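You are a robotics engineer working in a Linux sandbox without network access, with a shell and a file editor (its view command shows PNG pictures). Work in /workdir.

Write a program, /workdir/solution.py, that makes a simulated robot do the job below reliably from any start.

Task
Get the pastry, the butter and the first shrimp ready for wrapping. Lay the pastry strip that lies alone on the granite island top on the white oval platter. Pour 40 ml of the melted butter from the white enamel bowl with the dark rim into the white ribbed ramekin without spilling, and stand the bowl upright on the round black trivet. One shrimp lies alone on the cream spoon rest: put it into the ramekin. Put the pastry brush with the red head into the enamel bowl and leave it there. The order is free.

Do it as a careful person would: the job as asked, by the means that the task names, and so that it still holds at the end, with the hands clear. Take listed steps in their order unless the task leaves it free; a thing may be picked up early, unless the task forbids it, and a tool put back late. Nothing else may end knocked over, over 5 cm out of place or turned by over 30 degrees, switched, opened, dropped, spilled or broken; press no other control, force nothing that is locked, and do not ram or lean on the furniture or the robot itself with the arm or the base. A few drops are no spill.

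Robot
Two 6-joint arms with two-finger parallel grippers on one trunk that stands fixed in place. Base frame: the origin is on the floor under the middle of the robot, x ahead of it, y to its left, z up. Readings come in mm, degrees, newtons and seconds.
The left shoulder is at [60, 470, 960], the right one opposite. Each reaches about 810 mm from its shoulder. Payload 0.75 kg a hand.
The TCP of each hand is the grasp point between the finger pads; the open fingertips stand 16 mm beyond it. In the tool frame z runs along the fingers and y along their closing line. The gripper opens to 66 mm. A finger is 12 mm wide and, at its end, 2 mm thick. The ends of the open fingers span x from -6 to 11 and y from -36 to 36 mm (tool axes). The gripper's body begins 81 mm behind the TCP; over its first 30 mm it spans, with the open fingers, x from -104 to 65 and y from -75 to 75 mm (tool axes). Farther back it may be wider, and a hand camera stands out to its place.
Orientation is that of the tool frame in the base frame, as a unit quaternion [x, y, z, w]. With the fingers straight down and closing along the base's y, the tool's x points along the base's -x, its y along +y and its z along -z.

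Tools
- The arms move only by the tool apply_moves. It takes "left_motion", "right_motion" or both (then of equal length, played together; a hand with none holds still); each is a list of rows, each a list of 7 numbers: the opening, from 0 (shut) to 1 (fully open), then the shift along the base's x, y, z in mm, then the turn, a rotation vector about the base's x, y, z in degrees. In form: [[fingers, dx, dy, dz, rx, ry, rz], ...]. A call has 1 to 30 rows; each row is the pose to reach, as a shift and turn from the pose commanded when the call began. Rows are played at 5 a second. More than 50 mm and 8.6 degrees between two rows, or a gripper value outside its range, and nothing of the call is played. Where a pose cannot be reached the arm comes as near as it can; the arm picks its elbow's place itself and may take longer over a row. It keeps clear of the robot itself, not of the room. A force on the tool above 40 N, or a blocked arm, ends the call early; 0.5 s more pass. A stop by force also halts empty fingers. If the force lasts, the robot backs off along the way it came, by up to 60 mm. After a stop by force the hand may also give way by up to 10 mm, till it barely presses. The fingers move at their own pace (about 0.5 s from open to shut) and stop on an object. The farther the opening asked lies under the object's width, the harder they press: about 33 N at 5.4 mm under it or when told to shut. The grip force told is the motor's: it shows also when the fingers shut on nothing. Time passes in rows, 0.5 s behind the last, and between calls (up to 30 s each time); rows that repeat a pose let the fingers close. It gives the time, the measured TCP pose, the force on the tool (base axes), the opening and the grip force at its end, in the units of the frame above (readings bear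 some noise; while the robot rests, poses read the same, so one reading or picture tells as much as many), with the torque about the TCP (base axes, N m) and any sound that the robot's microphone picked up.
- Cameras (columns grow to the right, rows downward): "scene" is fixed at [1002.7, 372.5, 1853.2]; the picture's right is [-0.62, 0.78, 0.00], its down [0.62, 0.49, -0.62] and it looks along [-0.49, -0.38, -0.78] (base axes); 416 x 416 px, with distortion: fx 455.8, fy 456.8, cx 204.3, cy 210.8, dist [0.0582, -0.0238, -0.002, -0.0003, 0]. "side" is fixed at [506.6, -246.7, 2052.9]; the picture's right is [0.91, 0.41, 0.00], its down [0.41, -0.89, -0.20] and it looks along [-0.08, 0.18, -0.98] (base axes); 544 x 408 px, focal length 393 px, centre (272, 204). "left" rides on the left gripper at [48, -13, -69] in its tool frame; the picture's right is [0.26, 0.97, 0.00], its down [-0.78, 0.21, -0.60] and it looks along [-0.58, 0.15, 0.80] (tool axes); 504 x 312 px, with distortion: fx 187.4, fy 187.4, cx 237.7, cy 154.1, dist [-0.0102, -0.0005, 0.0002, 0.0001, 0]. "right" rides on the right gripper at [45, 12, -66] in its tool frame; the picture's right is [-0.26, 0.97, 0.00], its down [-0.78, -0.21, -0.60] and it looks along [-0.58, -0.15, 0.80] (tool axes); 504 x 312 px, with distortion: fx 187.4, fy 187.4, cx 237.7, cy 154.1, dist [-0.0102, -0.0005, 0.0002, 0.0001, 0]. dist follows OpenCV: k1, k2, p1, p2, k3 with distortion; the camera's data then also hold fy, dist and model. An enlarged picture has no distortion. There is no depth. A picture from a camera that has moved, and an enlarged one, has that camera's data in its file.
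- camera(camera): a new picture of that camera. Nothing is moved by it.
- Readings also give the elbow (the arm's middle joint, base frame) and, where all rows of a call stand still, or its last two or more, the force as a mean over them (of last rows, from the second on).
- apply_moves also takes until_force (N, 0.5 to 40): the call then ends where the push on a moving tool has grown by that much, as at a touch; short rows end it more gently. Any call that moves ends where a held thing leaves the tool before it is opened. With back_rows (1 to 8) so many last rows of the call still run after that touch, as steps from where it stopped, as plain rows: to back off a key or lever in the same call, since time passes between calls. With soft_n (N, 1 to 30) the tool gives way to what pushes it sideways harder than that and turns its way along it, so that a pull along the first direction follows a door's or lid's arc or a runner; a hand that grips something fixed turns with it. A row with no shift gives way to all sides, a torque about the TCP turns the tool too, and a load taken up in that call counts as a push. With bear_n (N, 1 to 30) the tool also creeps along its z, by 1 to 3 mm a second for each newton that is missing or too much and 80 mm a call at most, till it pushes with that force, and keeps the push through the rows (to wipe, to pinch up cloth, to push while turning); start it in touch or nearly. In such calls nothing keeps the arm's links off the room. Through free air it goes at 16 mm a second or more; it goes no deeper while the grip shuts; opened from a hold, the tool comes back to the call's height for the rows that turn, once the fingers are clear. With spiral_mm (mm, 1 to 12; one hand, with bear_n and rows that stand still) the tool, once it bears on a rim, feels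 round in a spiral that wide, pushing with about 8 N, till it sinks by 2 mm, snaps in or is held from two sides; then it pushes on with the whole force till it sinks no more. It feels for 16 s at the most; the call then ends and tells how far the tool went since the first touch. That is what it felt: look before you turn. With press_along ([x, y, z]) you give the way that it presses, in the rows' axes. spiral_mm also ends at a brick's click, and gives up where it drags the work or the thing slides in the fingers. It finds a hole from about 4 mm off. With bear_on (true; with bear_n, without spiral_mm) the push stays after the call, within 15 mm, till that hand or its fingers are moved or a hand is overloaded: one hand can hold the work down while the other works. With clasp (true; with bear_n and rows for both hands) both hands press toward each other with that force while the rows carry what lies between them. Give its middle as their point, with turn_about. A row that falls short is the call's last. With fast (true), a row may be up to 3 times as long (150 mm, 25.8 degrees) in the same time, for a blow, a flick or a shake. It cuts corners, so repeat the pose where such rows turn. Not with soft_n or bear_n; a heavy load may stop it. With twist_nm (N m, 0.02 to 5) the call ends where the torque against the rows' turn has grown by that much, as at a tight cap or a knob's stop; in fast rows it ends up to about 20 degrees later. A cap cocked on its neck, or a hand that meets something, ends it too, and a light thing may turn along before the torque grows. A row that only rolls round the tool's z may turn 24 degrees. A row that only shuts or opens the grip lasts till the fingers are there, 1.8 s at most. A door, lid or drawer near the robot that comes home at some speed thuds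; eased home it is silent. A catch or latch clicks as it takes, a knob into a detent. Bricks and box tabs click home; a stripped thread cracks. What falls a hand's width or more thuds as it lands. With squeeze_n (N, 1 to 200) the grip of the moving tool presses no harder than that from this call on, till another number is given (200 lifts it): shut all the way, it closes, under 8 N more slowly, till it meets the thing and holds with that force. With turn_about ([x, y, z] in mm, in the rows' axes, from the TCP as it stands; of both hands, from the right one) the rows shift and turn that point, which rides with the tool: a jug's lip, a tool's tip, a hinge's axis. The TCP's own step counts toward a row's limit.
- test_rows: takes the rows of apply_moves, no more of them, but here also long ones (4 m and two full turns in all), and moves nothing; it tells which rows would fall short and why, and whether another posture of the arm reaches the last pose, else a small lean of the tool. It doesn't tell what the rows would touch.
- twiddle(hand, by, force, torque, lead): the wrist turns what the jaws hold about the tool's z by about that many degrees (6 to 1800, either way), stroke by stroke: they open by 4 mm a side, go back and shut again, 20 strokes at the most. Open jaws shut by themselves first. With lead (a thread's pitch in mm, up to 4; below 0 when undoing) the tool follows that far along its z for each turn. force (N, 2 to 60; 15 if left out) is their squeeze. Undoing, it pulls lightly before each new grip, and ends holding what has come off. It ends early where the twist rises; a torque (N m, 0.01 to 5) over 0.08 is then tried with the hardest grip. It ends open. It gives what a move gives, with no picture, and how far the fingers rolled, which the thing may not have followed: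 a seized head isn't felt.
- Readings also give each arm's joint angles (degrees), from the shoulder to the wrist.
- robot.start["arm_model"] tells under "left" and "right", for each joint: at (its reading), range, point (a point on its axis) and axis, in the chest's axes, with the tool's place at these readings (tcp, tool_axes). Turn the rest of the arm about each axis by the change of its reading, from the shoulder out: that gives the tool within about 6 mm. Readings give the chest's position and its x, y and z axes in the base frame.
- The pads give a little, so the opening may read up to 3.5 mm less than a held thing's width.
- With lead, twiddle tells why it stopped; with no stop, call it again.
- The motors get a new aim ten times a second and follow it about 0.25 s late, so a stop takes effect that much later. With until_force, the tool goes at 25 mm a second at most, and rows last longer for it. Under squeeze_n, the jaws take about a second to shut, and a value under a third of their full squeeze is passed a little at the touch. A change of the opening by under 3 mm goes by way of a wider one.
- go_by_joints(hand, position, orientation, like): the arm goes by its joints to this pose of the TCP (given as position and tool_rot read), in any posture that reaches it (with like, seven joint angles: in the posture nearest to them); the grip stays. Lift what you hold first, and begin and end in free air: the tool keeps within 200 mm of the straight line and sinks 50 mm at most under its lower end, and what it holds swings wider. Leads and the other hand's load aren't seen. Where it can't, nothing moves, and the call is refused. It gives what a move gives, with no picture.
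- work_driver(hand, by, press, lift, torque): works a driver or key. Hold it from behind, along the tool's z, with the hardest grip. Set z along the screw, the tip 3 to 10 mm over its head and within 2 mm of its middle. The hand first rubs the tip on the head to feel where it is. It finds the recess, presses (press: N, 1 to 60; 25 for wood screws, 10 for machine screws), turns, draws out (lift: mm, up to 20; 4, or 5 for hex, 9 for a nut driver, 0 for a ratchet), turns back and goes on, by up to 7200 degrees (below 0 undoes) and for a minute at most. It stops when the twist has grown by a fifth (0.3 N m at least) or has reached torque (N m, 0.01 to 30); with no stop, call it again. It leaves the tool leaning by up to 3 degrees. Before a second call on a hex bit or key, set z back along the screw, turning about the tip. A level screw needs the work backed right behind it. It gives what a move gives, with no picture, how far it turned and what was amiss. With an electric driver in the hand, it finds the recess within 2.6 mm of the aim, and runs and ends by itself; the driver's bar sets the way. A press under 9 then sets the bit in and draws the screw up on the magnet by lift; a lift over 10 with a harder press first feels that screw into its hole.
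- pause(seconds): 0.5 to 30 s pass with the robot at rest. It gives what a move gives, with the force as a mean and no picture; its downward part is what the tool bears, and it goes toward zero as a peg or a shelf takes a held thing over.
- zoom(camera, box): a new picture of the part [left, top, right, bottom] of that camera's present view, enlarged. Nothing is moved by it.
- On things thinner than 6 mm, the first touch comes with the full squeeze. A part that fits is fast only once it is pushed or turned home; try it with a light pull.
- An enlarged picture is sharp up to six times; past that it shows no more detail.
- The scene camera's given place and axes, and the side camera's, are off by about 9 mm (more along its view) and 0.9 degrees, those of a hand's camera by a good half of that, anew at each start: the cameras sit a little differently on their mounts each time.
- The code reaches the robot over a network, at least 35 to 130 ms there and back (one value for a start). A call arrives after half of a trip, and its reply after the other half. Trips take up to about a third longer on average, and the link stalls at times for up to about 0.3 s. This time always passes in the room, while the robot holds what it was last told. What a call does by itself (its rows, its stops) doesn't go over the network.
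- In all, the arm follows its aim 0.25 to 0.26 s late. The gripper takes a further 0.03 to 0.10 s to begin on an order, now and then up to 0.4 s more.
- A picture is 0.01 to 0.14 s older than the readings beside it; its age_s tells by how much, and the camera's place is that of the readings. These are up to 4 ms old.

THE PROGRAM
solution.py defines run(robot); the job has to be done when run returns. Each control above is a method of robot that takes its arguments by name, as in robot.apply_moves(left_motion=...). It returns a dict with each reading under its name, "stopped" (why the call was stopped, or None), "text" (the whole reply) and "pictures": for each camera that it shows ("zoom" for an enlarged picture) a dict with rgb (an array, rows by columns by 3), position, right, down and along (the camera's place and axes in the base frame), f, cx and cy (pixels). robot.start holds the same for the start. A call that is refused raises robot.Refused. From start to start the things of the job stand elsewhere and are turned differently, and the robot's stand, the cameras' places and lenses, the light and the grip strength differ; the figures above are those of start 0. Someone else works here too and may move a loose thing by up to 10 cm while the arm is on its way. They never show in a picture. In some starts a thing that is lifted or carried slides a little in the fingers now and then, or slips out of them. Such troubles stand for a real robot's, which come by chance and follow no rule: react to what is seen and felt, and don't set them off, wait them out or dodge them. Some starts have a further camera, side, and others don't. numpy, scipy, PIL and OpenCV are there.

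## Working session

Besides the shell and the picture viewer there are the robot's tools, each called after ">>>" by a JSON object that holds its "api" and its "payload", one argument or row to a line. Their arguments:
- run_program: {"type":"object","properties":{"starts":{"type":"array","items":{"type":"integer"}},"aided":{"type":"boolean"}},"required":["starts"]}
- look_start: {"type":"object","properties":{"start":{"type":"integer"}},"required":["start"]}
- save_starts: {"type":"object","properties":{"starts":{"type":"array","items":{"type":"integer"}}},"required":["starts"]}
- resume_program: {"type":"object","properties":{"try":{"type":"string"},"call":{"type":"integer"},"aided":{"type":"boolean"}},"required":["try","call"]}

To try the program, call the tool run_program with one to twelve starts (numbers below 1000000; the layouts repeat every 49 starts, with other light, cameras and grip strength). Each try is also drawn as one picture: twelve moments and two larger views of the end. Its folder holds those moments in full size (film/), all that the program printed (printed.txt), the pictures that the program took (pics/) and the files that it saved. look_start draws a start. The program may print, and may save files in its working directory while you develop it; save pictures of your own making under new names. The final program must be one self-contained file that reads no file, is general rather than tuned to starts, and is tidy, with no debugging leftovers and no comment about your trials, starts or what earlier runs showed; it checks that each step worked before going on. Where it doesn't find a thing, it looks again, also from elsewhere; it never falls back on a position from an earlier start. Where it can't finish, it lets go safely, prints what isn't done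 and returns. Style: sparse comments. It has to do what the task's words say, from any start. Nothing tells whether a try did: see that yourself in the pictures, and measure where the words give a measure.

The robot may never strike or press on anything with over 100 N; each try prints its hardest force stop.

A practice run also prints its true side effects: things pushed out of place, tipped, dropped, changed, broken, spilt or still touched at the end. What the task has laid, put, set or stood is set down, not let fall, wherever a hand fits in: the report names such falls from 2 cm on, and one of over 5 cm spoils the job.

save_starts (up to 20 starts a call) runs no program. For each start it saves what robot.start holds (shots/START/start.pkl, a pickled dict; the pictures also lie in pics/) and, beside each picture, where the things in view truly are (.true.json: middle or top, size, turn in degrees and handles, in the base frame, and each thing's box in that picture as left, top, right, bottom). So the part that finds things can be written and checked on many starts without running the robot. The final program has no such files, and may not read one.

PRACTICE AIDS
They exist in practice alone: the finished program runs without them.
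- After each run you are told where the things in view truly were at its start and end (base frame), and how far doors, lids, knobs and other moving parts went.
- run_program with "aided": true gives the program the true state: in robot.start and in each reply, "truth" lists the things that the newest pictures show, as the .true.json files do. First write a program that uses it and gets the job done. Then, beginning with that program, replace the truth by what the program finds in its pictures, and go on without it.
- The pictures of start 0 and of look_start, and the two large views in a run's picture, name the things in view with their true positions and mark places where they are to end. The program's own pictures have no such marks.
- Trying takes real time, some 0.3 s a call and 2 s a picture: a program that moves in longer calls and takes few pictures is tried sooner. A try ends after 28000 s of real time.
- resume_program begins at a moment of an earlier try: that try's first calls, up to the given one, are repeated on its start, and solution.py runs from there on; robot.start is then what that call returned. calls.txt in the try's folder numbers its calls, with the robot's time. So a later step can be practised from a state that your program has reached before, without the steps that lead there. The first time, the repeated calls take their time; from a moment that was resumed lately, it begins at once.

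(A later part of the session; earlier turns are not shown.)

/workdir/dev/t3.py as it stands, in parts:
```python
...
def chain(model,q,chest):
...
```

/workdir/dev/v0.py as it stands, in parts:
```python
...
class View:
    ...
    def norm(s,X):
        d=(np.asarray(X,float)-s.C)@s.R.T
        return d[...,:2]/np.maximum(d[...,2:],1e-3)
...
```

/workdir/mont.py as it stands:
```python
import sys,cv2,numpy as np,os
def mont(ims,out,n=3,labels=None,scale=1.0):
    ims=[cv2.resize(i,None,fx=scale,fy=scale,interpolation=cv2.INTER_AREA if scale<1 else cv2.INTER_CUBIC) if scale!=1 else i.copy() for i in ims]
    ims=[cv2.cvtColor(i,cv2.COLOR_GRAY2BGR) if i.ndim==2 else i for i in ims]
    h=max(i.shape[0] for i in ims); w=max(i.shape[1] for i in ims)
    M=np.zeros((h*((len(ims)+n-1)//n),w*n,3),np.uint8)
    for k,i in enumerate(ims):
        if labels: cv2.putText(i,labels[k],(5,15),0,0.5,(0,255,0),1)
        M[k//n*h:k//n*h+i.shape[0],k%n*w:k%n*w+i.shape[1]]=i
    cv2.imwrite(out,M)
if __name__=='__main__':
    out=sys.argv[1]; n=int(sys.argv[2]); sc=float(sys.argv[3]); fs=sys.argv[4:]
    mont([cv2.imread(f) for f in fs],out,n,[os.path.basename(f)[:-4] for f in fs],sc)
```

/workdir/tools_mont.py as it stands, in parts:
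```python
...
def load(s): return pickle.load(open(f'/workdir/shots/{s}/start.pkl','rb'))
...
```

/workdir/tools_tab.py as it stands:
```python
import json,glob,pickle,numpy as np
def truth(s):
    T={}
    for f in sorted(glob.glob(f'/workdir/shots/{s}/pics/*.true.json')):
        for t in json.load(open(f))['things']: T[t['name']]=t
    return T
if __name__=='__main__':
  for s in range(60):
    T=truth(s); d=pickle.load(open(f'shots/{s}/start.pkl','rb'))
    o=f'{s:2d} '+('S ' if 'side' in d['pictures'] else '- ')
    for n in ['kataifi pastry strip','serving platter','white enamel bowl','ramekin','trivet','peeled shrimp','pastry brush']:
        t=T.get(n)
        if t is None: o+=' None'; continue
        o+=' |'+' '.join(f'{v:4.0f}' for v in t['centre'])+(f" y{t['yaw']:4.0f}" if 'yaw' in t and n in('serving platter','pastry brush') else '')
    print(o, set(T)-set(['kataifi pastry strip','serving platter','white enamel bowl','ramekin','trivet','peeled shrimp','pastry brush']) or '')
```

View /tmp/m.png

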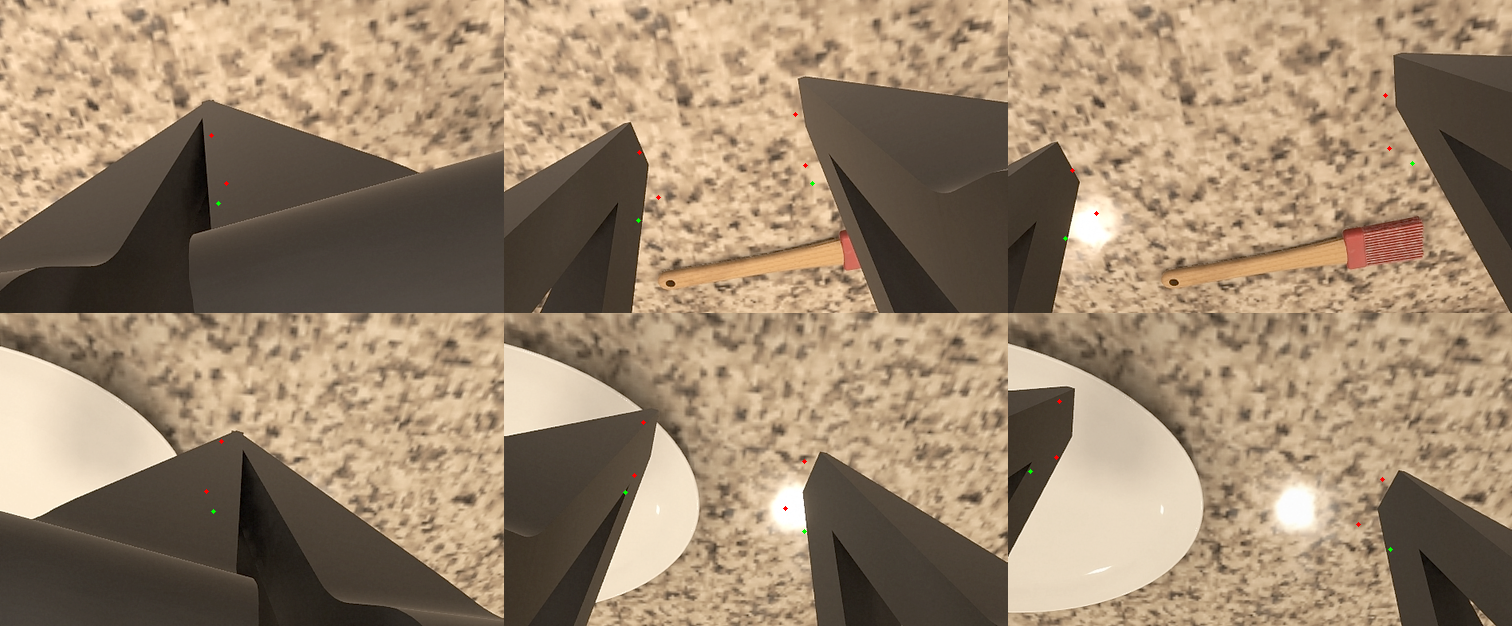

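```bash
mkdir -p /workdir/src; cd /workdir/src; cat > a_head.py <<'E'
"""Lays the pastry on the platter, pours the butter, puts shrimp and brush in their places.

Units are mm and degrees, in the base frame. Poses are 4 x 4 matrices.
"""
import itertools

import cv2
import numpy as np
from scipy.optimize import least_squares
from scipy.spatial.transform import Rotation

HANDS = ("left", "right")
TOP = 914.0  # height of the island top
UP = np.array([0.0, 0.0, 1.0])


class Failed(Exception):
    """A step that cannot be completed."""


def unit(v):
    return v / np.linalg.norm(v, axis=-1, keepdims=True)


def heading(angle):
    a = np.radians(angle)
    return np.stack([np.cos(a), np.sin(a), 0 * a], -1)


def bearing(v):
    return np.degrees(np.arctan2(v[..., 1], v[..., 0]))


def wrap(angle):
    return (angle + 180) % 360 - 180


def spin(axis, angle):
    """Rotation matrices about a base axis, for any array of angles."""
    a = np.radians(np.asarray(angle, float))
    i, j = (axis + 1) % 3, (axis + 2) % 3
    R = np.zeros(a.shape + (3, 3))
    R[..., axis, axis] = 1
    R[..., i, i] = R[..., j, j] = np.cos(a)
    R[..., j, i], R[..., i, j] = np.sin(a), -np.sin(a)
    return R


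def turn(vector):
    return Rotation.from_rotvec(vector, degrees=True).as_matrix()


def turn_between(R0, R1):
    return Rotation.from_matrix(R1 @ np.swapaxes(R0, -1, -2)).as_rotvec(degrees=True)


def pose(p, R=np.eye(3)):
    p = np.asarray(p, float)
    T = np.zeros(np.broadcast_shapes(p.shape[:-1], R.shape[:-2]) + (4, 4))
    T[..., :3, :3], T[..., :3, 3], T[..., 3, 3] = R, p, 1
    return T


def nudge(x):
    return pose(x[:3], turn(x[3:]))


def shifted(T, v):
    return pose(v) @ T


def carry(T, points):
    return points @ np.swapaxes(T[..., :3, :3], -1, -2) + T[..., None, :3, 3]


def blend(T0, T1, steps):
    s = np.asarray(steps, float)[:, None]
    return pose(T0[:3, 3] + s * (T1[:3, 3] - T0[:3, 3]),
                turn(s * turn_between(T0[:3, :3], T1[:3, :3])) @ T0[:3, :3])


def attitude(azimuth, lean, roll=0.0):
    """Fingers leaning from straight down toward the azimuth, then rolled about themselves."""
    return spin(2, azimuth) @ spin(1, 180 - np.asarray(lean, float)) @ spin(2, roll)
E
cat > b_kin.py <<'E'


# ---------------------------------------------------------------- kinematics

SHOULDER = {"left": np.array([60.0, 470, 960]), "right": np.array([60.0, -470, 960])}
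MIRROR = {"left": np.array([-1, 1, 1, -1, 1, -1]), "right": np.ones(6)}
UPPER, FORE, WRIST, CRANK = 305.85, 300.0, 200.0, 11.23
JOINT_LOW = np.array([-170, -100, 19, -165, 12, -168])
JOINT_HIGH = np.array([170, 68.5, 170, 165, 123, 168])


def skeleton(hand, q):
    """Elbow, wrist and tool pose at the joint angles q."""
    q = np.asarray(q, float)
    base = spin(2, q[..., 0])
    fore = base @ spin(1, q[..., 1] + q[..., 2])
    R = fore @ spin(2, q[..., 3]) @ spin(1, q[..., 4]) @ spin(2, q[..., 5])
    elbow = SHOULDER[hand] + UPPER * (base @ spin(1, q[..., 1] + CRANK))[..., 2]
    wrist = elbow + FORE * fore[..., 2]
    return elbow, wrist, pose(wrist + WRIST * R[..., 2], R)


def forward(hand, q):
    return skeleton(hand, q)[2]


def inverse(hand, T):
    """Elbow-up joint angles; a pose out of reach gives a straight elbow."""
    w = T[..., :3, 3] - WRIST * T[..., :3, 2] - SHOULDER[hand]
    span = np.linalg.norm(w, axis=-1)
    bend = np.arccos(np.clip((span ** 2 - UPPER ** 2 - FORE ** 2) / (2 * UPPER * FORE), -1, 1))
    tilt = np.arccos(w[..., 2] / span) - np.arctan2(FORE * np.sin(bend), UPPER + FORE * np.cos(bend))
    q = [bearing(w), np.degrees(tilt) - CRANK, np.degrees(bend) + CRANK]
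    M = np.swapaxes(spin(2, q[0]) @ spin(1, q[1] + q[2]), -1, -2) @ T[..., :3, :3]
    q += [np.degrees(np.arctan2(M[..., 1, 2], M[..., 0, 2])),
          np.degrees(np.arccos(np.clip(M[..., 2, 2], -1, 1))),
          np.degrees(np.arctan2(M[..., 2, 1], -M[..., 2, 0]))]
    return np.stack(q, -1)


def joint_room(q):
    return np.minimum(q - JOINT_LOW, JOINT_HIGH - q).min(-1)
E
cat > c_view.py <<'E'


# ---------------------------------------------------------------- pictures

class View:
    """A picture with its camera; T is the camera's pose (right, down, along)."""

    def __init__(self, picture, name):
        self.name, self.rgb = name, np.ascontiguousarray(picture["rgb"])
        u, _, vt = np.linalg.svd(np.array([picture[k] for k in ("right", "down", "along")], float).T)
        self.told = pose(picture["position"], u @ vt)
        self.T = self.told
        self.f = np.array([picture["f"], picture.get("fy", picture["f"])], float)
        self.centre = np.array([picture["cx"], picture["cy"]], float) - 0.5
        self.dist = np.array(picture.get("dist", np.zeros(5)), float)
        self.size = np.array(self.rgb.shape[1::-1])
        self.q = None

    @property
    def eye(self):
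        return self.T[:3, 3]

    def rays(self, points):
        d = (points - self.eye) @ self.T[:3, :3]
        return d[..., :2] / np.maximum(d[..., 2:], 1e-3)

    def project(self, points):
        n = np.clip(self.rays(points), -3, 3)
        x, y = n[..., 0], n[..., 1]
        k1, k2, p1, p2, k3 = self.dist
        r = np.minimum(x * x + y * y, 3)
        k = 1 + r * (k1 + r * (k2 + r * k3))
        return self.centre + self.f * np.stack([x * k + 2 * p1 * x * y + p2 * (r + 2 * x * x),
                                                y * k + 2 * p2 * x * y + p1 * (r + 2 * y * y)], -1)

    def sample(self, points, image=None):
        """The picture's values at a grid of points, and which of them it shows."""
        u = self.project(points).astype(np.float32)
        inside = ((u > 1) & (u < self.size - 2)).all(-1)
        return cv2.remap(self.rgb if image is None else image, u[..., 0], u[..., 1], cv2.INTER_LINEAR), inside

    def pixel_size(self, points):
        return ((points - self.eye) @ self.T[:3, 2]) / self.f[0]


def on_plane(T, rays, z=TOP):
    d = np.c_[rays, np.ones(len(rays))] @ T[:3, :3].T
    return T[:3, 3] + d * ((z - T[2, 3]) / d[:, 2])[:, None]


class Grid:
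    """A level raster: rows run along x, columns along y."""

    def __init__(self, low, high, step):
        self.low, self.step = np.array(low[:2], float), step
        self.xy = np.stack(np.meshgrid(np.arange(low[0], high[0], step), np.arange(low[1], high[1], step),
                                       indexing="ij"), -1)
        self.shape = self.xy.shape[:2]

    def at(self, z):
        return np.dstack([self.xy, np.full(self.shape, z)])

    def place(self, cells, z=TOP):
        xy = self.low + self.step * np.asarray(cells, float)
        return np.concatenate([xy, np.full(xy.shape[:-1] + (1,), z)], -1)

    def mosaic(self, views, z=TOP):
        image, shown = np.zeros(self.shape + (3,), np.uint8), np.zeros(self.shape, bool)
        points = self.at(z)
        for view in views:
            part, inside = view.sample(points)
            image[inside] = part[inside]
            shown |= inside
        return image, shown


def blur(image, sigma):
    return cv2.GaussianBlur(np.asarray(image, np.float32), (0, 0), sigma)


def disc(radius):
    return cv2.getStructuringElement(cv2.MORPH_ELLIPSE, (2 * int(radius) + 1,) * 2)


# ---------------------------------------------------------------- calibration on the granite's pattern

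ISLAND = Grid((200, -750), (860, 620), 1.5)


def speckle(image, shown):
    grey, weight = np.log(image.mean(2) + 12) * shown, shown.astype(np.float32)
    fine, coarse = (blur(grey, s) / np.maximum(blur(weight, s), 1e-3) for s in (1, 5))
    return (fine - coarse) * weight


def peak_offset(a, b, c):
    return (a - c) / (2 * (a - 2 * b + c) - 1e-9)


def match_patches(a, shown_a, b, shown_b, reach, spacing, tolerance, half=11):
    """Pairs of places on the top that show the same patch of stone in two rasters."""
    whole = cv2.erode(shown_a.astype(np.uint8), np.ones((2 * half + 1,) * 2, np.uint8), borderValue=0)
    pairs = []
    for i, j in np.argwhere((whole & shown_b)[::spacing, ::spacing]) * spacing:
        patch = a[i - half:i + half + 1, j - half:j + half + 1]
        weak, strong = np.linalg.eigvalsh(np.cov(np.reshape(np.gradient(patch), (2, -1))))
        if patch.std() < 0.03 or weak < 0.15 * strong:
            continue
        i0, j0 = max(0, i - half - reach), max(0, j - half - reach)
        fit = cv2.matchTemplate(b[i0:i + half + reach + 1, j0:j + half + reach + 1], patch, cv2.TM_CCOEFF_NORMED)
        y, x = np.unravel_index(fit.argmax(), fit.shape)
        if fit[y, x] > 0.6 and 0 < y < fit.shape[0] - 1 and 0 < x < fit.shape[1] - 1:
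            pairs.append([[i, j], [i0 + half + y + peak_offset(*fit[y - 1:y + 2, x]),
                                   j0 + half + x + peak_offset(*fit[y, x - 1:x + 2])]])
    if len(pairs) < 15:
        return None
    here, there = ISLAND.place(pairs).transpose(1, 0, 2)
    mask = cv2.findHomography(here[:, :2], there[:, :2], cv2.RANSAC, tolerance, maxIters=4000)[1]
    if mask is None or mask.sum() < 15:
        return None
    return here[mask.ravel() > 0], there[mask.ravel() > 0]


def tie(views, chart, reference, rough):
    """Rays of one camera and of the reference camera that meet on the top."""
    view = views[0]
    for reach, spacing, tolerance in [(50, 14, 4.0), (5, 12, 1.5)] if rough else [(5, 12, 1.0)]:
        image, shown = ISLAND.mosaic(views)
        points = ISLAND.at(TOP)
        slant = np.linalg.norm(points - view.eye, axis=-1) / (view.eye[2] - TOP)
        shown &= view.pixel_size(points) * slant < 4.5
        pairs = match_patches(speckle(image, shown), shown, *chart, reach, spacing, tolerance)
        if pairs is None:
            return None
        rays, start = view.rays(pairs[0]), view.T

        def misfit(x):
            return np.r_[(on_plane(start @ nudge(x), rays) - pairs[1])[:, :2].ravel(), x / 20]

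        moved = start @ nudge(least_squares(misfit, np.zeros(6), loss="soft_l1").x)
        for each in views:
            each.T = moved
    keep = np.linspace(0, len(rays) - 1, min(len(rays), 50 if view.q is not None else 200)).astype(int)
    return view, rays[keep], reference.rays(pairs[1])[keep]


class Calibration:
    """The joints' zero errors and the errors of every camera's mount."""

    def __init__(self, fixed):
        self.mount = {name: np.zeros(6) for name in (*fixed, *HANDS)}
        self.zero = {hand: np.zeros(6) for hand in HANDS}

    def correction(self, hand, q):
        """Turns a pose as read at the joint angles q into the true one."""
        return forward(hand, q + self.zero[hand]) @ np.linalg.inv(forward(hand, q))

    def camera_pose(self, view):
        T = view.told @ nudge(self.mount[view.name])
        return T if view.q is None else self.correction(view.name, view.q) @ T

    def fit(self, fixed, shots):
        """fixed: the tiles of each fixed camera; shots: pictures of the hands' cameras."""
        names = sorted(fixed, key=lambda name: -unit(fixed[name][0].eye - [500, 0, TOP])[2])
        tiles = fixed[names[0]]
        others = [fixed[name] for name in names[1:]] + [[shot] for shot in shots]
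        arrays = list(self.mount.values()) + list(self.zero.values())
        spread = np.concatenate([[7, 7, 7, .6, .6, .6]] * len(fixed) + [[4, 4, 4, .35, .35, .35]] * 2
                                + [[.7, .4, .5, 2.5, 2, 2.5]] * 2)

        def assign(x):
            for array, values in zip(arrays, x.reshape(-1, 6)):
                array[:] = values

        def misfit(x):
            assign(x)
            reference, parts = self.camera_pose(tiles[0]), [x / spread]
            for view, rays, known in ties:
                T, spots = self.camera_pose(view), on_plane(reference, known)
                d = (spots - T[:3, 3]) @ T[:3, :3]
                parts.append(((d[:, :2] / d[:, 2:] - rays) / (0.0005 if view.q is None else 0.004)).ravel())
            return np.concatenate(parts)

        for rough in (True, False):
            image, shown = ISLAND.mosaic(tiles)
            chart = speckle(image, shown), shown
            ties = [t for t in (tie(views, chart, tiles[0], rough) for views in others) if t]
            assign(least_squares(misfit, np.concatenate(arrays), loss="soft_l1", f_scale=2, x_scale=spread).x)
            for view in itertools.chain(tiles, *others):
                view.T = self.camera_pose(view)
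        return {hand: sum(t[0].name == hand for t in ties) for hand in HANDS}
E
cat > /workdir/dev/lib.py <<'E'
import glob,sys,pickle,time,os
sys.path.insert(0,'/workdir')
from mont import mont
for _f in sorted(glob.glob('/workdir/src/[a-y]_*.py')): exec(compile(open(_f).read(),_f,'exec'))
np.set_printoptions(linewidth=200,suppress=True,precision=2)
def qof(rd,h): return np.delete(rd[h+'_joint angles'],2)*MIRROR[h]
def told(rd,h): return pose(rd[h+'_position'],Rotation.from_quat(rd[h+'_tool_rot']).as_matrix())
E
cd /workdir/dev; cat > t6.py <<'E'
from lib import *
ims=[]
for run in ['007_start3','007_start5','007_start8']:
  D=pickle.load(open(f'/workdir/runs/{run}/data.pkl','rb'))
  e=np.array([np.r_[(forward(s['h'],qof(s['rd'],s['h']))-told(s['rd'],s['h']))[:3,3],turn_between(forward(s['h'],qof(s['rd'],s['h']))[:3,:3],told(s['rd'],s['h'])[:3,:3])] for s in D['shots']]); print('fk',e.mean(0),e.std(0))
  for cams,sel in((('scene','side'),None),(('scene',),None),(('scene',),[0,2,4,6,8,16,19,23])):
    fixed={c:[View(p,c) for p in D['tiles'][c]] for c in cams}
    shots=[]
    for h in HANDS:
      for k,s in enumerate([s for s in D['shots'] if s['h']==h]):
        if sel and k not in sel: continue
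        v=View(s['pic'],s['h']); v.q=qof(s['rd'],s['h']); shots.append(v)
    c=Calibration(fixed); t=time.time(); n=c.fit(fixed,shots)
    print(run,cams,n,round(time.time()-t,1)); print('  ',*c.mount.values()); print('  ',*c.zero.values())
    print('   tcp',[ (forward(h,q+c.zero[h])-forward(h,q))[:3,3] for h,q in(('left',np.array([-40,60,25,0,45,0.])),('right',np.array([40,60,25,0,45,0.])))])
    if sel is None and len(cams)==2:
      for h,w,p,q,pic in D['tips']:
        if w<60: continue
        v=View(pic,h); v.T=v.told@nudge(c.mount[h]); im=pic['rgb'][:,:,::-1].copy(); im=(255*(im/255.)**0.7).astype(np.uint8); R=Rotation.from_quat(q)
        for sg in(-1,1):
          for x,z in((-6,16),(6,16),(0,0)):
            u=v.project(p+R.apply([x,sg*w/2,z])); cv2.circle(im,(int(u[0]),int(u[1])),2,(0,0,255) if z else (0,255,0),-1)
        ims.append(im)
mont(ims,'/tmp/m.png',3)
E
python3 t6.py
```

```text
fk [ 0.08  0.06 -0.19 -0.   -0.01 -0.01] [0.2  0.25 0.3  0.06 0.06 0.06]
007_start3 ('scene', 'side') {'left': 24, 'right': 23} 24.4
   [13.67 -5.5  -9.48 -0.51  0.16 -0.63] [ 0.32  9.2   0.88  0.03 -0.37 -0.93] [-1.48 -2.93  8.4  -0.03  0.08  0.06] [-6.99 -1.16 -4.15 -0.09  0.09 -0.01]
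   [-0.56  0.27 -0.34  3.07  0.1  -0.42] [ 1.01  0.34 -0.24 -1.71 -1.75 -1.46]
   tcp [array([ 0.49,  0.  , -0.97]), array([-2.59,  9.63,  2.25])]
007_start3 ('scene',) {'left': 23, 'right': 23} 20.9
   [14.12 -6.07 -9.13 -0.54  0.13 -0.64] [-1.61 -3.18  8.49 -0.06  0.11  0.05] [-6.9  -0.88 -4.26 -0.06  0.07  0.01]
   [-0.56  0.23 -0.3   3.06  0.11 -0.42] [ 1.01  0.36 -0.24 -1.71 -1.76 -1.47]
   tcp [array([ 0.42,  0.03, -0.73]), array([-2.54,  9.62,  1.98])]
007_start3 ('scene',) {'left': 7, 'right': 8} 7.9
   [14.05 -5.75 -9.99 -0.5   0.16 -0.68] [-1.44 -3.14  8.92 -0.01  0.06  0.04] [-6.83 -1.45 -3.54 -0.07  0.02  0.02]
   [-0.57 -0.14  0.07  3.11  0.01 -0.49] [ 1.07  0.19 -0.17 -1.71 -1.72 -1.48]
   tcp [array([0.13, 0.33, 1.54]), array([-3.22, 10.1 ,  3.56])]
fk [-0.02  0.01 -0.28  0.   -0.04  0.  ] [0.25 0.26 0.35 0.07 0.07 0.08]
007_start5 ('scene', 'side') {'left': 24, 'right': 24} 24.0
   [-4.17  2.94 -4.62 -0.88  0.2   0.14] [-5.09  2.33  0.51 -0.38 -0.19 -0.06] [-0.98  0.6   1.05 -0.33 -0.12 -0.28] [ 0.79  2.29  4.88 -0.7  -0.05 -0.06]
   [-1.22  0.27 -0.45  3.15  0.66  0.47] [ 0.15  0.22 -0.34 -0.85  0.93  2.67]
   tcp [array([-5.65, -5.62, -1.47]), array([-1.09, -1.08, -2.65])]
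007_start5 ('scene',) {'left': 23, 'right': 23} 19.8
   [-3.32  1.29 -4.02 -0.96  0.17  0.13] [-1.07  1.24  1.08 -0.26 -0.15 -0.2 ] [ 0.99  2.73  4.82 -0.64 -0.07 -0.05]
   [-1.19  0.15 -0.23  3.11  0.55  0.37] [ 0.2   0.17 -0.19 -0.88  0.81  2.7 ]
   tcp [array([-5.58, -5.31, -1.38]), array([-1.38, -0.69, -2.8 ])]
007_start5 ('scene',) {'left': 7, 'right': 7} 7.5
   [-3.37  3.1  -6.5  -0.89  0.17  0.13] [-1.14  1.83  0.62 -0.19 -0.19 -0.13] [ 0.2   3.28  4.19 -0.64  0.01  0.09]
   [-1.23  0.29 -0.44  3.3   0.6   0.23] [ 0.25  0.44 -0.54 -0.96  0.96  2.67]
   tcp [array([-5.41, -5.49, -1.71]), array([-1.47, -0.18, -3.87])]
fk [ 0.02  0.07 -0.24  0.01 -0.03 -0.01] [0.21 0.25 0.31 0.07 0.06 0.08]
007_start8 ('scene', 'side') {'left': 23, 'right': 24} 24.2
   [-15.2    2.02   2.69   0.91   0.27  -0.  ] [-10.98   4.29   4.43   0.53   0.33   0.13] [-3.45 -0.84  1.93 -0.02  0.04  0.15] [ 4.72 -1.57 -4.63 -0.15  0.37  0.29]
   [ 0.2   0.2  -0.38 -1.63 -0.72  2.42] [ 0.11  0.49 -0.47 -1.87  1.31  3.13]
   tcp [array([ 0.85, -2.54,  2.5 ]), array([ 0.42, -3.91, -6.02])]
007_start8 ('scene',) {'left': 23, 'right': 24} 19.3
   [-15.83   2.67   3.12   0.95   0.29  -0.01] [-3.47 -1.14  2.01 -0.06  0.05  0.16] [ 4.62 -1.5  -4.74 -0.15  0.4   0.29]
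   [ 0.18  0.19 -0.41 -1.65 -0.67  2.42] [ 0.1   0.48 -0.45 -1.85  1.33  3.15]
   tcp [array([ 0.59, -2.73,  2.62]), array([ 0.42, -4.01, -6.07])]
007_start8 ('scene',) {'left': 7, 'right': 8} 7.1
   [-12.65   2.03   1.53   0.89   0.2    0.03] [-2.97 -0.98  2.44  0.07 -0.03  0.07] [ 5.17 -1.44 -4.88 -0.14  0.31  0.27]
   [ 0.27  0.22 -0.45 -1.5  -0.77  2.53] [ 0.16  0.61 -0.58 -1.87  1.3   3.19]
   tcp [array([ 1.77, -1.76,  2.81]), array([ 0.2 , -3.32, -6.66])]
```

View /tmp/m.png

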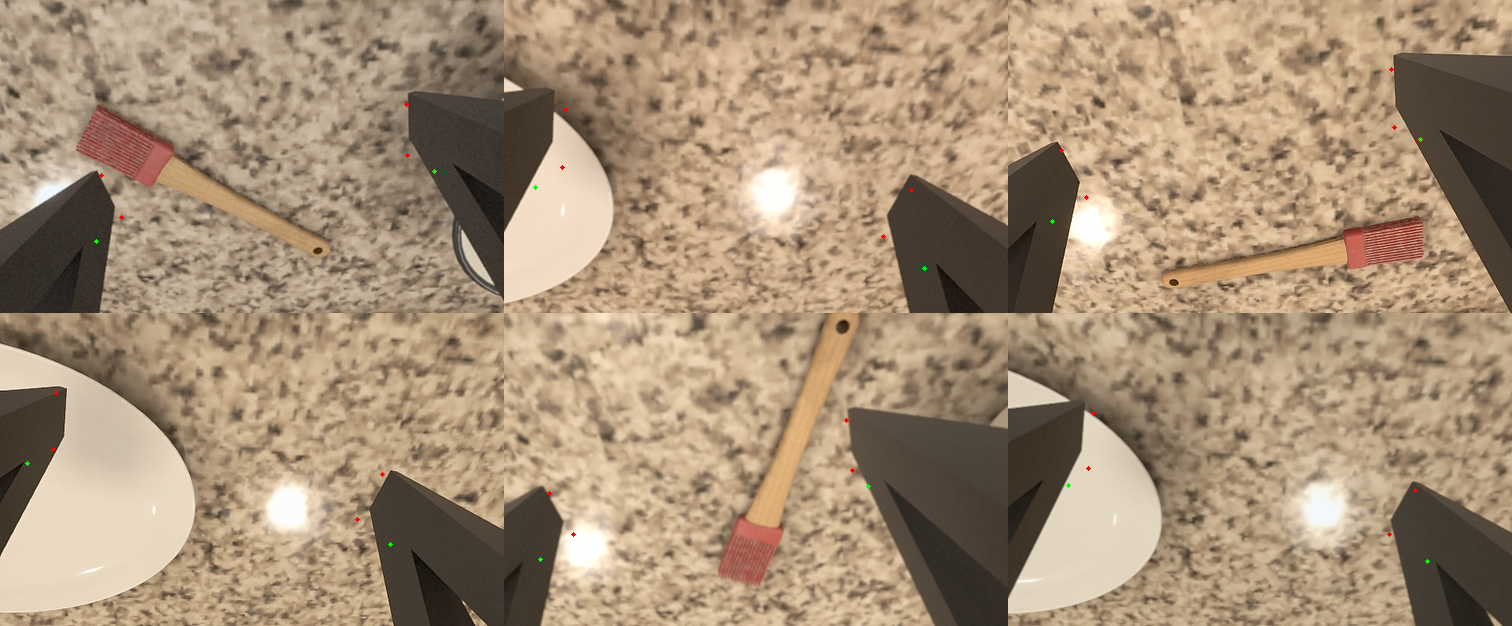

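```bash
cd /workdir
cat > src/f_rig.py <<'E'


# ---------------------------------------------------------------- motion

class Rig:
    """The robot, with its commanded poses tracked and its readings corrected."""

    def __init__(self, robot):
        self.robot = robot
        self.fixed = {name: View(picture, name) for name, picture in robot.start["pictures"].items()
                      if name not in HANDS}
        self.calibration = Calibration(self.fixed)
        self.opening = {hand: 1.0 for hand in HANDS}
        self.read(robot.start)
        self.aim = dict(self.q)
        self.commanded = dict(self.told)

    def read(self, reply):
        self.reply = reply
        self.q = {h: np.delete(reply[h + "_joint angles"], 2) * MIRROR[h] for h in HANDS}
        self.told = {h: pose(reply[h + "_position"], Rotation.from_quat(reply[h + "_tool_rot"]).as_matrix())
                     for h in HANDS}

    def tool(self, hand):
        return self.calibration.correction(hand, self.q[hand]) @ self.told[hand]

    def width(self, hand):
        return self.reply[hand + "_gripper_width"]

    def jump(self, hand, q):
        T = forward(hand, q)
        self.read(self.robot.go_by_joints(hand=hand, position=T[:3, 3].tolist(),
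                                          orientation=Rotation.from_matrix(T[:3, :3]).as_quat().tolist(),
                                          like=np.insert(q * MIRROR[hand], 2, 0).tolist()))
        self.aim[hand], self.commanded[hand] = np.array(q, float), T

    def play(self, aims, **options):
        """Plays one row for each set of commanded joint angles."""
        count = max(len(a) for a in aims.values())
        for first in range(0, count, 20):
            motions, ends = {}, {}
            for hand, q in aims.items():
                q = np.asarray(q)[np.minimum(np.arange(first, min(first + 20, count)), len(q) - 1)]
                T, T0 = forward(hand, q), self.commanded[hand]
                motions[hand + "_motion"] = np.c_[np.full(len(T), self.opening[hand]), T[:, :3, 3] - T0[:3, 3],
                                                  turn_between(T0[:3, :3], T[:, :3, :3])].tolist()
                ends[hand] = q[-1], T[-1]
            self.read(self.robot.apply_moves(**motions, **options))
            for hand, (q, T) in ends.items():
                self.aim[hand], self.commanded[hand] = q, T

    def rows(self, hand, q0, q1, step=40, swing=8):
        for n in itertools.count(1):
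            q = q0 + np.linspace(0, 1, n + 1)[:, None] * (q1 - q0)
            T = forward(hand, q)
            if (np.linalg.norm(np.diff(T[:, :3, 3], axis=0), axis=1).max() < step and
                    np.linalg.norm(turn_between(T[:-1, :3, :3], T[1:, :3, :3]), axis=1).max() < swing):
                return q[1:]

    def snap(self, name, box=None):
        if box is None:
            view = View(self.robot.camera(camera=name)["pictures"][name], name)
        else:
            view = View(self.robot.zoom(camera=name, box=[int(v) for v in box])["pictures"]["zoom"], name)
        view.q = self.q.get(name)
        view.T = self.calibration.camera_pose(view)
        return view
E
cat > dev/x1.py <<'E'

import pickle,time
def tiles(rig,cam,mmpx=1.3):
    v=rig.fixed[cam]
    g=Grid((250,-660),(781,521),20).at(TOP).reshape(-1,3)
    u=v.project(g); u=u[((u>0)&(u<v.size)).all(1)]
    k=np.clip(v.pixel_size(np.array([520,-50,TOP]))/mmpx,1,6)
    lo,hi=u.min(0),u.max(0); n=np.ceil((hi-lo)/v.size*k).astype(int); out=[]
    for ij in np.ndindex(*n):
        a=lo+(hi-lo)/n*ij; b=a+(hi-lo)/n
        if ((u>=a)&(u<=b)).all(1).sum()<15: continue
        out.append(rig.snap(cam,[*np.maximum(a-2,0),*np.minimum(b+2,v.size)]))
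    return out
def run(robot):
    t0=time.time()
    rig=Rig(robot); D={'truth':robot.start['truth'],'log':[],'views':{},'shots':[]}
    TR={t['name']:np.array(t['centre']) for t in D['truth']}
    def log(tag,hs):
        for h in hs: D['log'].append((tag,h,rig.aim[h].copy(),rig.q[h].copy(),rig.told[h],rig.reply['t'],rig.reply[h+'_ft_force'],rig.reply[h+'_moment']))
    def go(qs,tag='',hold=0,**kw):
        rig.play({h:np.r_[rig.rows(h,rig.aim[h],np.array(q,float),**kw),np.tile(q,(hold,1))] for h,q in qs.items()}); log(tag,qs)
        if rig.reply['stopped'] or 'out of reach' in rig.reply['text']: print(tag,rig.reply['stopped'],[l for l in rig.reply['text'].split('\n') if 'reach' in l])
    def pause(s,hs): rig.read(robot.pause(seconds=s)); log('pause',hs)
    def both(q): return {'right':np.array(q,float),'left':np.array(q,float)*MIRROR['left']}
    def look(cam,X,half):
        if cam in HANDS:
            v=View(robot.start['pictures'][cam],cam); T0=pose(robot.start[cam+'_position'],Rotation.from_quat(robot.start[cam+'_tool_rot']).as_matrix())
            v.told=rig.told[cam]@np.linalg.inv(T0)@v.told; v.q=rig.q[cam]
        else: v=rig.fixed[cam]
        v.T=rig.calibration.camera_pose(v); u=v.project(np.array(X,float)); r=half/v.pixel_size(np.array(X,float))
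        if r<0 or (u<0).any() or (u>v.size).any(): return None
        return rig.snap(cam,[*np.maximum(u-r,0),*np.minimum(u+r,v.size)])
    for h,q in both([-20,-15,90,0,100,0]).items():
        rig.jump(h,q); print(h,rig.reply['t'],rig.q[h]-q); log('jump',[h])
    fixed={c:tiles(rig,c) for c in rig.fixed}
    for q in [[0,15,70,0,100,0],[10,25,75,25,80,70],[25,40,35,0,105,130],[0,15,90,-30,60,60],[10,20,75,20,70,0],[25,35,55,-20,80,-70],[35,50,25,0,70,-140]]:
        go(both(q),'cal',hold=1)
        for h in HANDS: D['shots'].append(rig.snap(h))
    print(rig.calibration.fit(fixed,D['shots']),rig.calibration.mount,rig.calibration.zero,rig.reply['t'],time.time()-t0)
    D['fixed']=fixed
    def at(h,P,lean,roll=0,yaw=0):
        q=inverse(h,pose(P,attitude(bearing(np.array(P)-SHOULDER[h])+yaw,lean,roll)))
        if joint_room(q)<0: print('bad',h,P,lean,roll,q)
        return q-rig.calibration.zero[h]
    def objs(cam,tag,names):
        for n,half in names:
            v=look(cam,TR[n],half)
            if v: D['views'].setdefault(n,[]).append(v)
    B,RM,S,K,PL,BR=('white enamel bowl',100),('ramekin',60),('peeled shrimp',70),('kataifi pastry strip',130),('serving platter',170),('pastry brush',120)
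    objs('right','',[B,RM,S]); objs('left','',[RM,S,K,PL])
    go({'right':at('right',[480,-330,1120],20),'left':at('left',[480,180,1120],20)})
    go({'right':at('right',[400,-290,990],45),'left':at('left',[420,130,990],45)},hold=2)
    objs('right','',[B,RM,BR]); objs('left','',[RM,S,K,PL])
    go({'right':at('right',[480,-330,1120],20),'left':at('left',[480,180,1120],20)})
    go({'right':at('right',[520,-370,1120],10),'left':at('left',[510,40,1070],35)},hold=2)
    objs('right','',[B,BR]); objs('left','',[RM,S])
    go({'left':both([-20,-15,90,0,100,0])['left'],'right':at('right',[700,-330,1120],50,-165)},hold=2)
    for c in rig.fixed: objs(c,'',[B,RM,S,K,PL])
    D['grip']=[]
    for lean,P,rolls in((70,[760,-330,1100],range(-160,161,40)),(35,[620,-380,1080],range(140,-141,-70))):
        for roll in rolls:
            go({'right':at('right',P,lean,roll)},'roll',hold=1)
            T=rig.tool('right'); D['grip'].append((T,rig.width('right'),look('side',T[:3,3]-70*T[:3,2],125)))
    P=np.array([680,-350,1100.])
    for d in [[0,0,0],[0,0,-40],[0,0,-40],[0,0,-5],[0,0,-2],[0,0,5],[0,0,5],[0,0,5],[0,0,5],[0,0,10],[0,0,20],[0,3,0],[0,3,0],[0,-3,0],[0,-3,0],[0,-3,0],[5,0,0],[10,0,0],[-5,0,0],[-10,0,0],[60,0,0],[0,0,-40],[10,0,0],[10,0,0],[-10,0,0],[-30,0,0],[0,0,50]]:
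        P=P+d; go({'right':at('right',P,48)},'step')
        if np.abs(d).max()>=20: pause(0.5,['right']); pause(1.0,['right'])
    D['cal']=(rig.calibration.mount,rig.calibration.zero)
    def plain(o):
        if isinstance(o,View): return dict(o.__dict__,_view=1)
        if isinstance(o,dict): return {k:plain(v) for k,v in o.items()}
        if isinstance(o,(list,tuple)): return [plain(v) for v in o]
        return o
    pickle.dump(plain(D),open('data.pkl','wb')); print(rig.reply['t'],time.time()-t0)
E
cat >> dev/lib.py <<'E'
def unplain(o):
    if isinstance(o,dict):
        if '_view' in o:
            v=View.__new__(View); v.__dict__.update(o); return v
        return {k:unplain(v) for k,v in o.items()}
    if isinstance(o,list): return [unplain(v) for v in o]
    return o
def load(run,name='data.pkl'): return unplain(pickle.load(open(f'/workdir/runs/{run}/{name}','rb')))
E
cat src/[a-y]_*.py dev/x1.py > solution.py; cd dev; python3 - <<'E'
from lib import *
for q in [[-20,-15,90,0,100,0],[0,15,70,0,100,0],[10,25,75,25,80,70],[25,40,35,0,105,130],[0,15,90,-30,60,60],[10,20,75,20,70,0],[25,35,55,-20,80,-70],[35,50,25,0,70,-140]]:
    T=forward('right',q); print(T[:3,3],T[:3,2],carry(T,np.array([[-104,0,-81],[0,75,-81],[0,-75,-81]]))[:,2].min(), T[:3,:3]@[-.58,-.15,.8])
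for P,lean in (([400,-290,990],45),([420,-130,990],45),([510,-40,1070],35),([700,-330,1120],50),([760,-330,1100],70),([620,-380,1080],35),([760,-350,1023],48),([680,-350,1100],48)):
    print(inverse('right',pose(P,attitude(bearing(np.array(P)-SHOULDER['right']),lean,0))))
E
```

```text
[ 329.78 -568.19 1143.59] [ 0.08 -0.03 -1.  ] 1224.2866949817846 [ 0.56 -0.36 -0.75]
[ 476.61 -470.   1061.26] [-0.09  0.   -1.  ] 1132.891087323023 [ 0.51 -0.15 -0.85]
[ 517.67 -304.78  972.79] [-0.06  0.41 -0.91] 1005.1888202450563 [ 0.06 -0.2  -0.98]
[ 538.75 -246.76 1029.17] [-0. -0. -1.] 1110.1676576971247 [-0.3  -0.52 -0.8 ]
[ 542.73 -556.6   985.94] [ 0.29 -0.43 -0.85] 1049.5983874411872 [ 0.46 -0.81 -0.37]
[ 551.27 -318.1  1013.49] [ 0.2   0.36 -0.91] 1061.6024851152713 [ 0.75  0.18 -0.64]
[ 592.01 -296.25  986.49] [ 0.3  -0.23 -0.93] 1033.8310302074833 [ 0.34  0.39 -0.85]
[ 610.95  -84.22 1021.02] [ 0.47  0.33 -0.82] 1041.67458284391 [-0.14  0.5  -0.85]
[ 27.9 -16.  132.4  -0.   18.6   0. ]
[ 43.36   4.02 110.33   0.    20.66  -0.  ]
[43.7  32.8  46.84  0.   65.36 -0.  ]
[12.34 31.91 45.5   0.   52.59 -0.  ]
[11.31 36.39 53.18  0.   20.43 -0.  ]
[ 9.13 18.8  67.56  0.   58.64 -0.  ]
[ 9.73 48.74 32.87  0.   50.39 -0.  ]
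[10.95 25.84 58.46  0.   47.7   0.  ]
```

```bash
cd /workdir; python3 - <<'E'
s=open('dev/x1.py').read()
old=s[s.index("    for q in [[0,15,70"):s.index("        go(both(q),'cal'")]
new="""    for P,lean,yaw,roll in [((420,-460,1120),0,0,0),((470,-400,1080),25,60,70),((520,-300,1100),15,0,110),((640,-250,1110),45,0,150),((560,-420,1090),30,-50,0),((380,-330,1090),5,0,-70),((450,-190,1110),10,0,-20)]:
        q=inverse('right',pose(P,attitude(bearing(np.array(P)-SHOULDER['right'])+yaw,lean,roll)))
"""
open('dev/x1.py','w').write(s.replace(old,new))
E
cat src/[a-y]_*.py dev/x1.py > solution.py; cd dev; python3 - <<'E'
from lib import *
for P,lean,yaw,roll in [((420,-460,1120),0,0,0),((470,-400,1080),25,60,70),((520,-300,1100),15,0,110),((640,-250,1110),45,0,150),((560,-420,1090),30,-50,0),((380,-330,1090),5,0,-70),((450,-190,1110),10,0,-20)]:
    q=inverse('right',pose(P,attitude(bearing(np.array(P)-SHOULDER['right'])+yaw,lean,roll)));T=forward('right',q); print(q,carry(T,np.array([[-104,0,-81],[0,75,-81],[0,-75,-81]]))[:,2].min(), T[:3,:3]@[-.58,-.15,.8])
E
```

```text
[  1.59   1.33  76.85   0.   101.82   0.  ] 1201.0 [ 0.58 -0.13 -0.8 ]
[-1.39  4.1  84.7  23.74 83.22 -2.26] 1123.626086102436 [ 0.69  0.16 -0.7 ]
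[ 20.28  17.2   60.44   0.    87.36 110.  ] 1159.9992159192875 [ 0.06 -0.5  -0.86]
[ 20.77  25.39  55.8   -0.    53.81 150.  ] 1103.5889159637475 [ 0.2  -0.09 -0.97]
[ 15.63  17.48  65.84 -25.94  81.49  60.34] 1160.1480577065392 [ 0.54 -0.74 -0.4 ]
[ 23.63  -5.05  90.24   0.    89.81 -70.  ] 1164.5492999214996 [ 0.18  0.62 -0.77]
[ 35.68  19.79  53.78  -0.    96.43 -20.  ] 1185.3150898979475 [ 0.56  0.47 -0.68]
```

>>> {"api": "run_program", "payload": {
  "starts": [5,8],
  "aided": true
}}

```text
start 5: the program ran to its end; ended at 128 s after 131 calls; force stops 0; side effects: none; picture: runs/008_start5/film.png
truly, at the start (base frame, mm): kataifi pastry strip middle [528.0, 101.0, 919.0]; serving platter middle [560.0, 250.0, 928.0], turned -90.0 degrees; white enamel bowl middle [540.0, -150.0, 953.0], turned -90.0 degrees; ramekin middle [550.0, 0.0, 937.0], turned -90.0 degrees; trivet middle [380.0, -6.0, 923.0], turned 174.0 degrees; peeled shrimp middle [634.0, 33.0, 932.0]; pastry brush middle [639.0, -382.0, 920.0], turned 97.0 degrees
truly, at the end (base frame, mm): kataifi pastry strip middle [528.0, 101.0, 919.0]; serving platter middle [560.0, 250.0, 928.0], turned -90.0 degrees; white enamel bowl middle [540.0, -150.0, 953.0], turned -90.0 degrees; ramekin middle [550.0, 0.0, 937.0], turned -90.0 degrees; trivet middle [380.0, -6.0, 923.0], turned 174.0 degrees; peeled shrimp middle [634.0, 33.0, 932.0]; pastry brush middle [639.0, -382.0, 920.0], turned 97.0 degrees; peeled shrimp middle [918.0, -494.0, 933.0]; peeled shrimp middle [937.0, -459.0, 927.0]; peeled shrimp middle [898.0, -525.0, 927.0]; glass bowl middle [950.0, -510.0, 955.0], turned -90.0 degrees; lemon middle [690.0, -660.0, 942.0], turned -60.0 degrees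; peeled shrimp middle [1003.0, -492.0, 927.0]; peeled shrimp middle [963.0, -562.0, 927.0]; butcher block board middle [965.0, -60.0, 933.0], turned -90.0 degrees; cream spoon rest middle [674.0, 32.0, 941.0], turned -90.0 degrees
right 2.4 [0.2 1.5 0.1 0.1 0.  0.3]
left 4.7 [-0.3  1.5 -0.1  0.   0.1 -0.1]
{'left': 7, 'right': 7} {'scene': array([-3.2812352 ,  2.88268035, -4.27503773, -0.87585281,  0.15566833,
        0.11337606]), 'side': array([-5.55430368,  1.38104484,  0.86642268, -0.4284622 , -0.16825639,
       -0.10324498]), 'left': array([-0.82849742,  0.63549262,  1.11337773, -0.37335272, -0.17543464,
       -0.22569523]), 'right': array([ 2.97738522e-01,  2.17309228e+00,  4.43529301e+00, -8.08489968e-01,
       -3.04627207e-03,  6.91772507e-02])} {'left': array([-1.22821232,  0.14652732, -0.33063476,  3.08827501,  0.6714279 ,
        0.33021618]), 'right': array([ 0.20895461,  0.30974   , -0.40898825, -0.8706006 ,  0.96921947,
        2.57533227])} 25.6 119.86256814002991
128.3 465.5429503917694

start 8: the program ran to its end; ended at 124 s after 134 calls; force stops 0; side effects: none; picture: runs/008_start8/film.png
truly, at the start (base frame, mm): kataifi pastry strip middle [528.0, 51.0, 919.0]; serving platter middle [560.0, 200.0, 928.0], turned -90.0 degrees; white enamel bowl middle [540.0, -200.0, 953.0], turned -90.0 degrees; ramekin middle [550.0, -50.0, 937.0], turned -90.0 degrees; trivet middle [375.0, -122.0, 923.0], turned -90.0 degrees; peeled shrimp middle [634.0, -17.0, 932.0]; pastry brush middle [535.0, -376.0, 920.0], turned -23.0 degrees
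truly, at the end (base frame, mm): kataifi pastry strip middle [528.0, 51.0, 919.0]; serving platter middle [560.0, 200.0, 928.0], turned -90.0 degrees; white enamel bowl middle [540.0, -200.0, 953.0], turned -90.0 degrees; ramekin middle [550.0, -50.0, 937.0], turned -90.0 degrees; trivet middle [375.0, -122.0, 923.0], turned -90.0 degrees; peeled shrimp middle [634.0, -17.0, 932.0]; pastry brush middle [535.0, -376.0, 920.0], turned -23.0 degrees; peeled shrimp middle [937.0, -509.0, 927.0]; peeled shrimp middle [918.0, -544.0, 933.0]; peeled shrimp middle [898.0, -575.0, 927.0]; glass bowl middle [950.0, -560.0, 955.0], turned -90.0 degrees; cream spoon rest middle [674.0, -18.0, 941.0], turned -90.0 degrees; butcher block board middle [965.0, -110.0, 933.0], turned -90.0 degrees; peeled shrimp middle [1002.0, -542.0, 927.0]; peeled shrimp middle [963.0, -612.0, 927.0]; lemon middle [690.0, -710.0, 942.0], turned -60.0 degrees
right 2.1 [ 0.1  1.5 -0.2  0.   0.4  0.1]
left 3.3 [-0.4 -0.2  0.   0.1  0.2  0. ]
{'left': 7, 'right': 7} {'scene': array([-1.53902357e+01,  2.53406768e+00,  4.13043785e+00,  9.35078987e-01,
        2.74089734e-01,  9.24192503e-03]), 'side': array([-10.60280267,   3.83253219,   5.41870114,   0.51335031,
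         0.30171811,   0.15974102]), 'left': array([-3.75327499, -0.76451245,  1.83916261,  0.02866633,  0.0762706 ,
        0.19430949]), 'right': array([ 5.26162483, -1.15449354, -4.36224421, -0.05371047,  0.29278586,
        0.28434332])} {'left': array([ 0.21861288,  0.25653952, -0.46895436, -1.72879582, -0.67070092,
        2.46789722]), 'right': array([ 0.1418391 ,  0.29364442, -0.14542742, -1.90927948,  1.10530327,
        3.17300988])} 24.1 122.10105228424072
123.7 462.90519428253174
```

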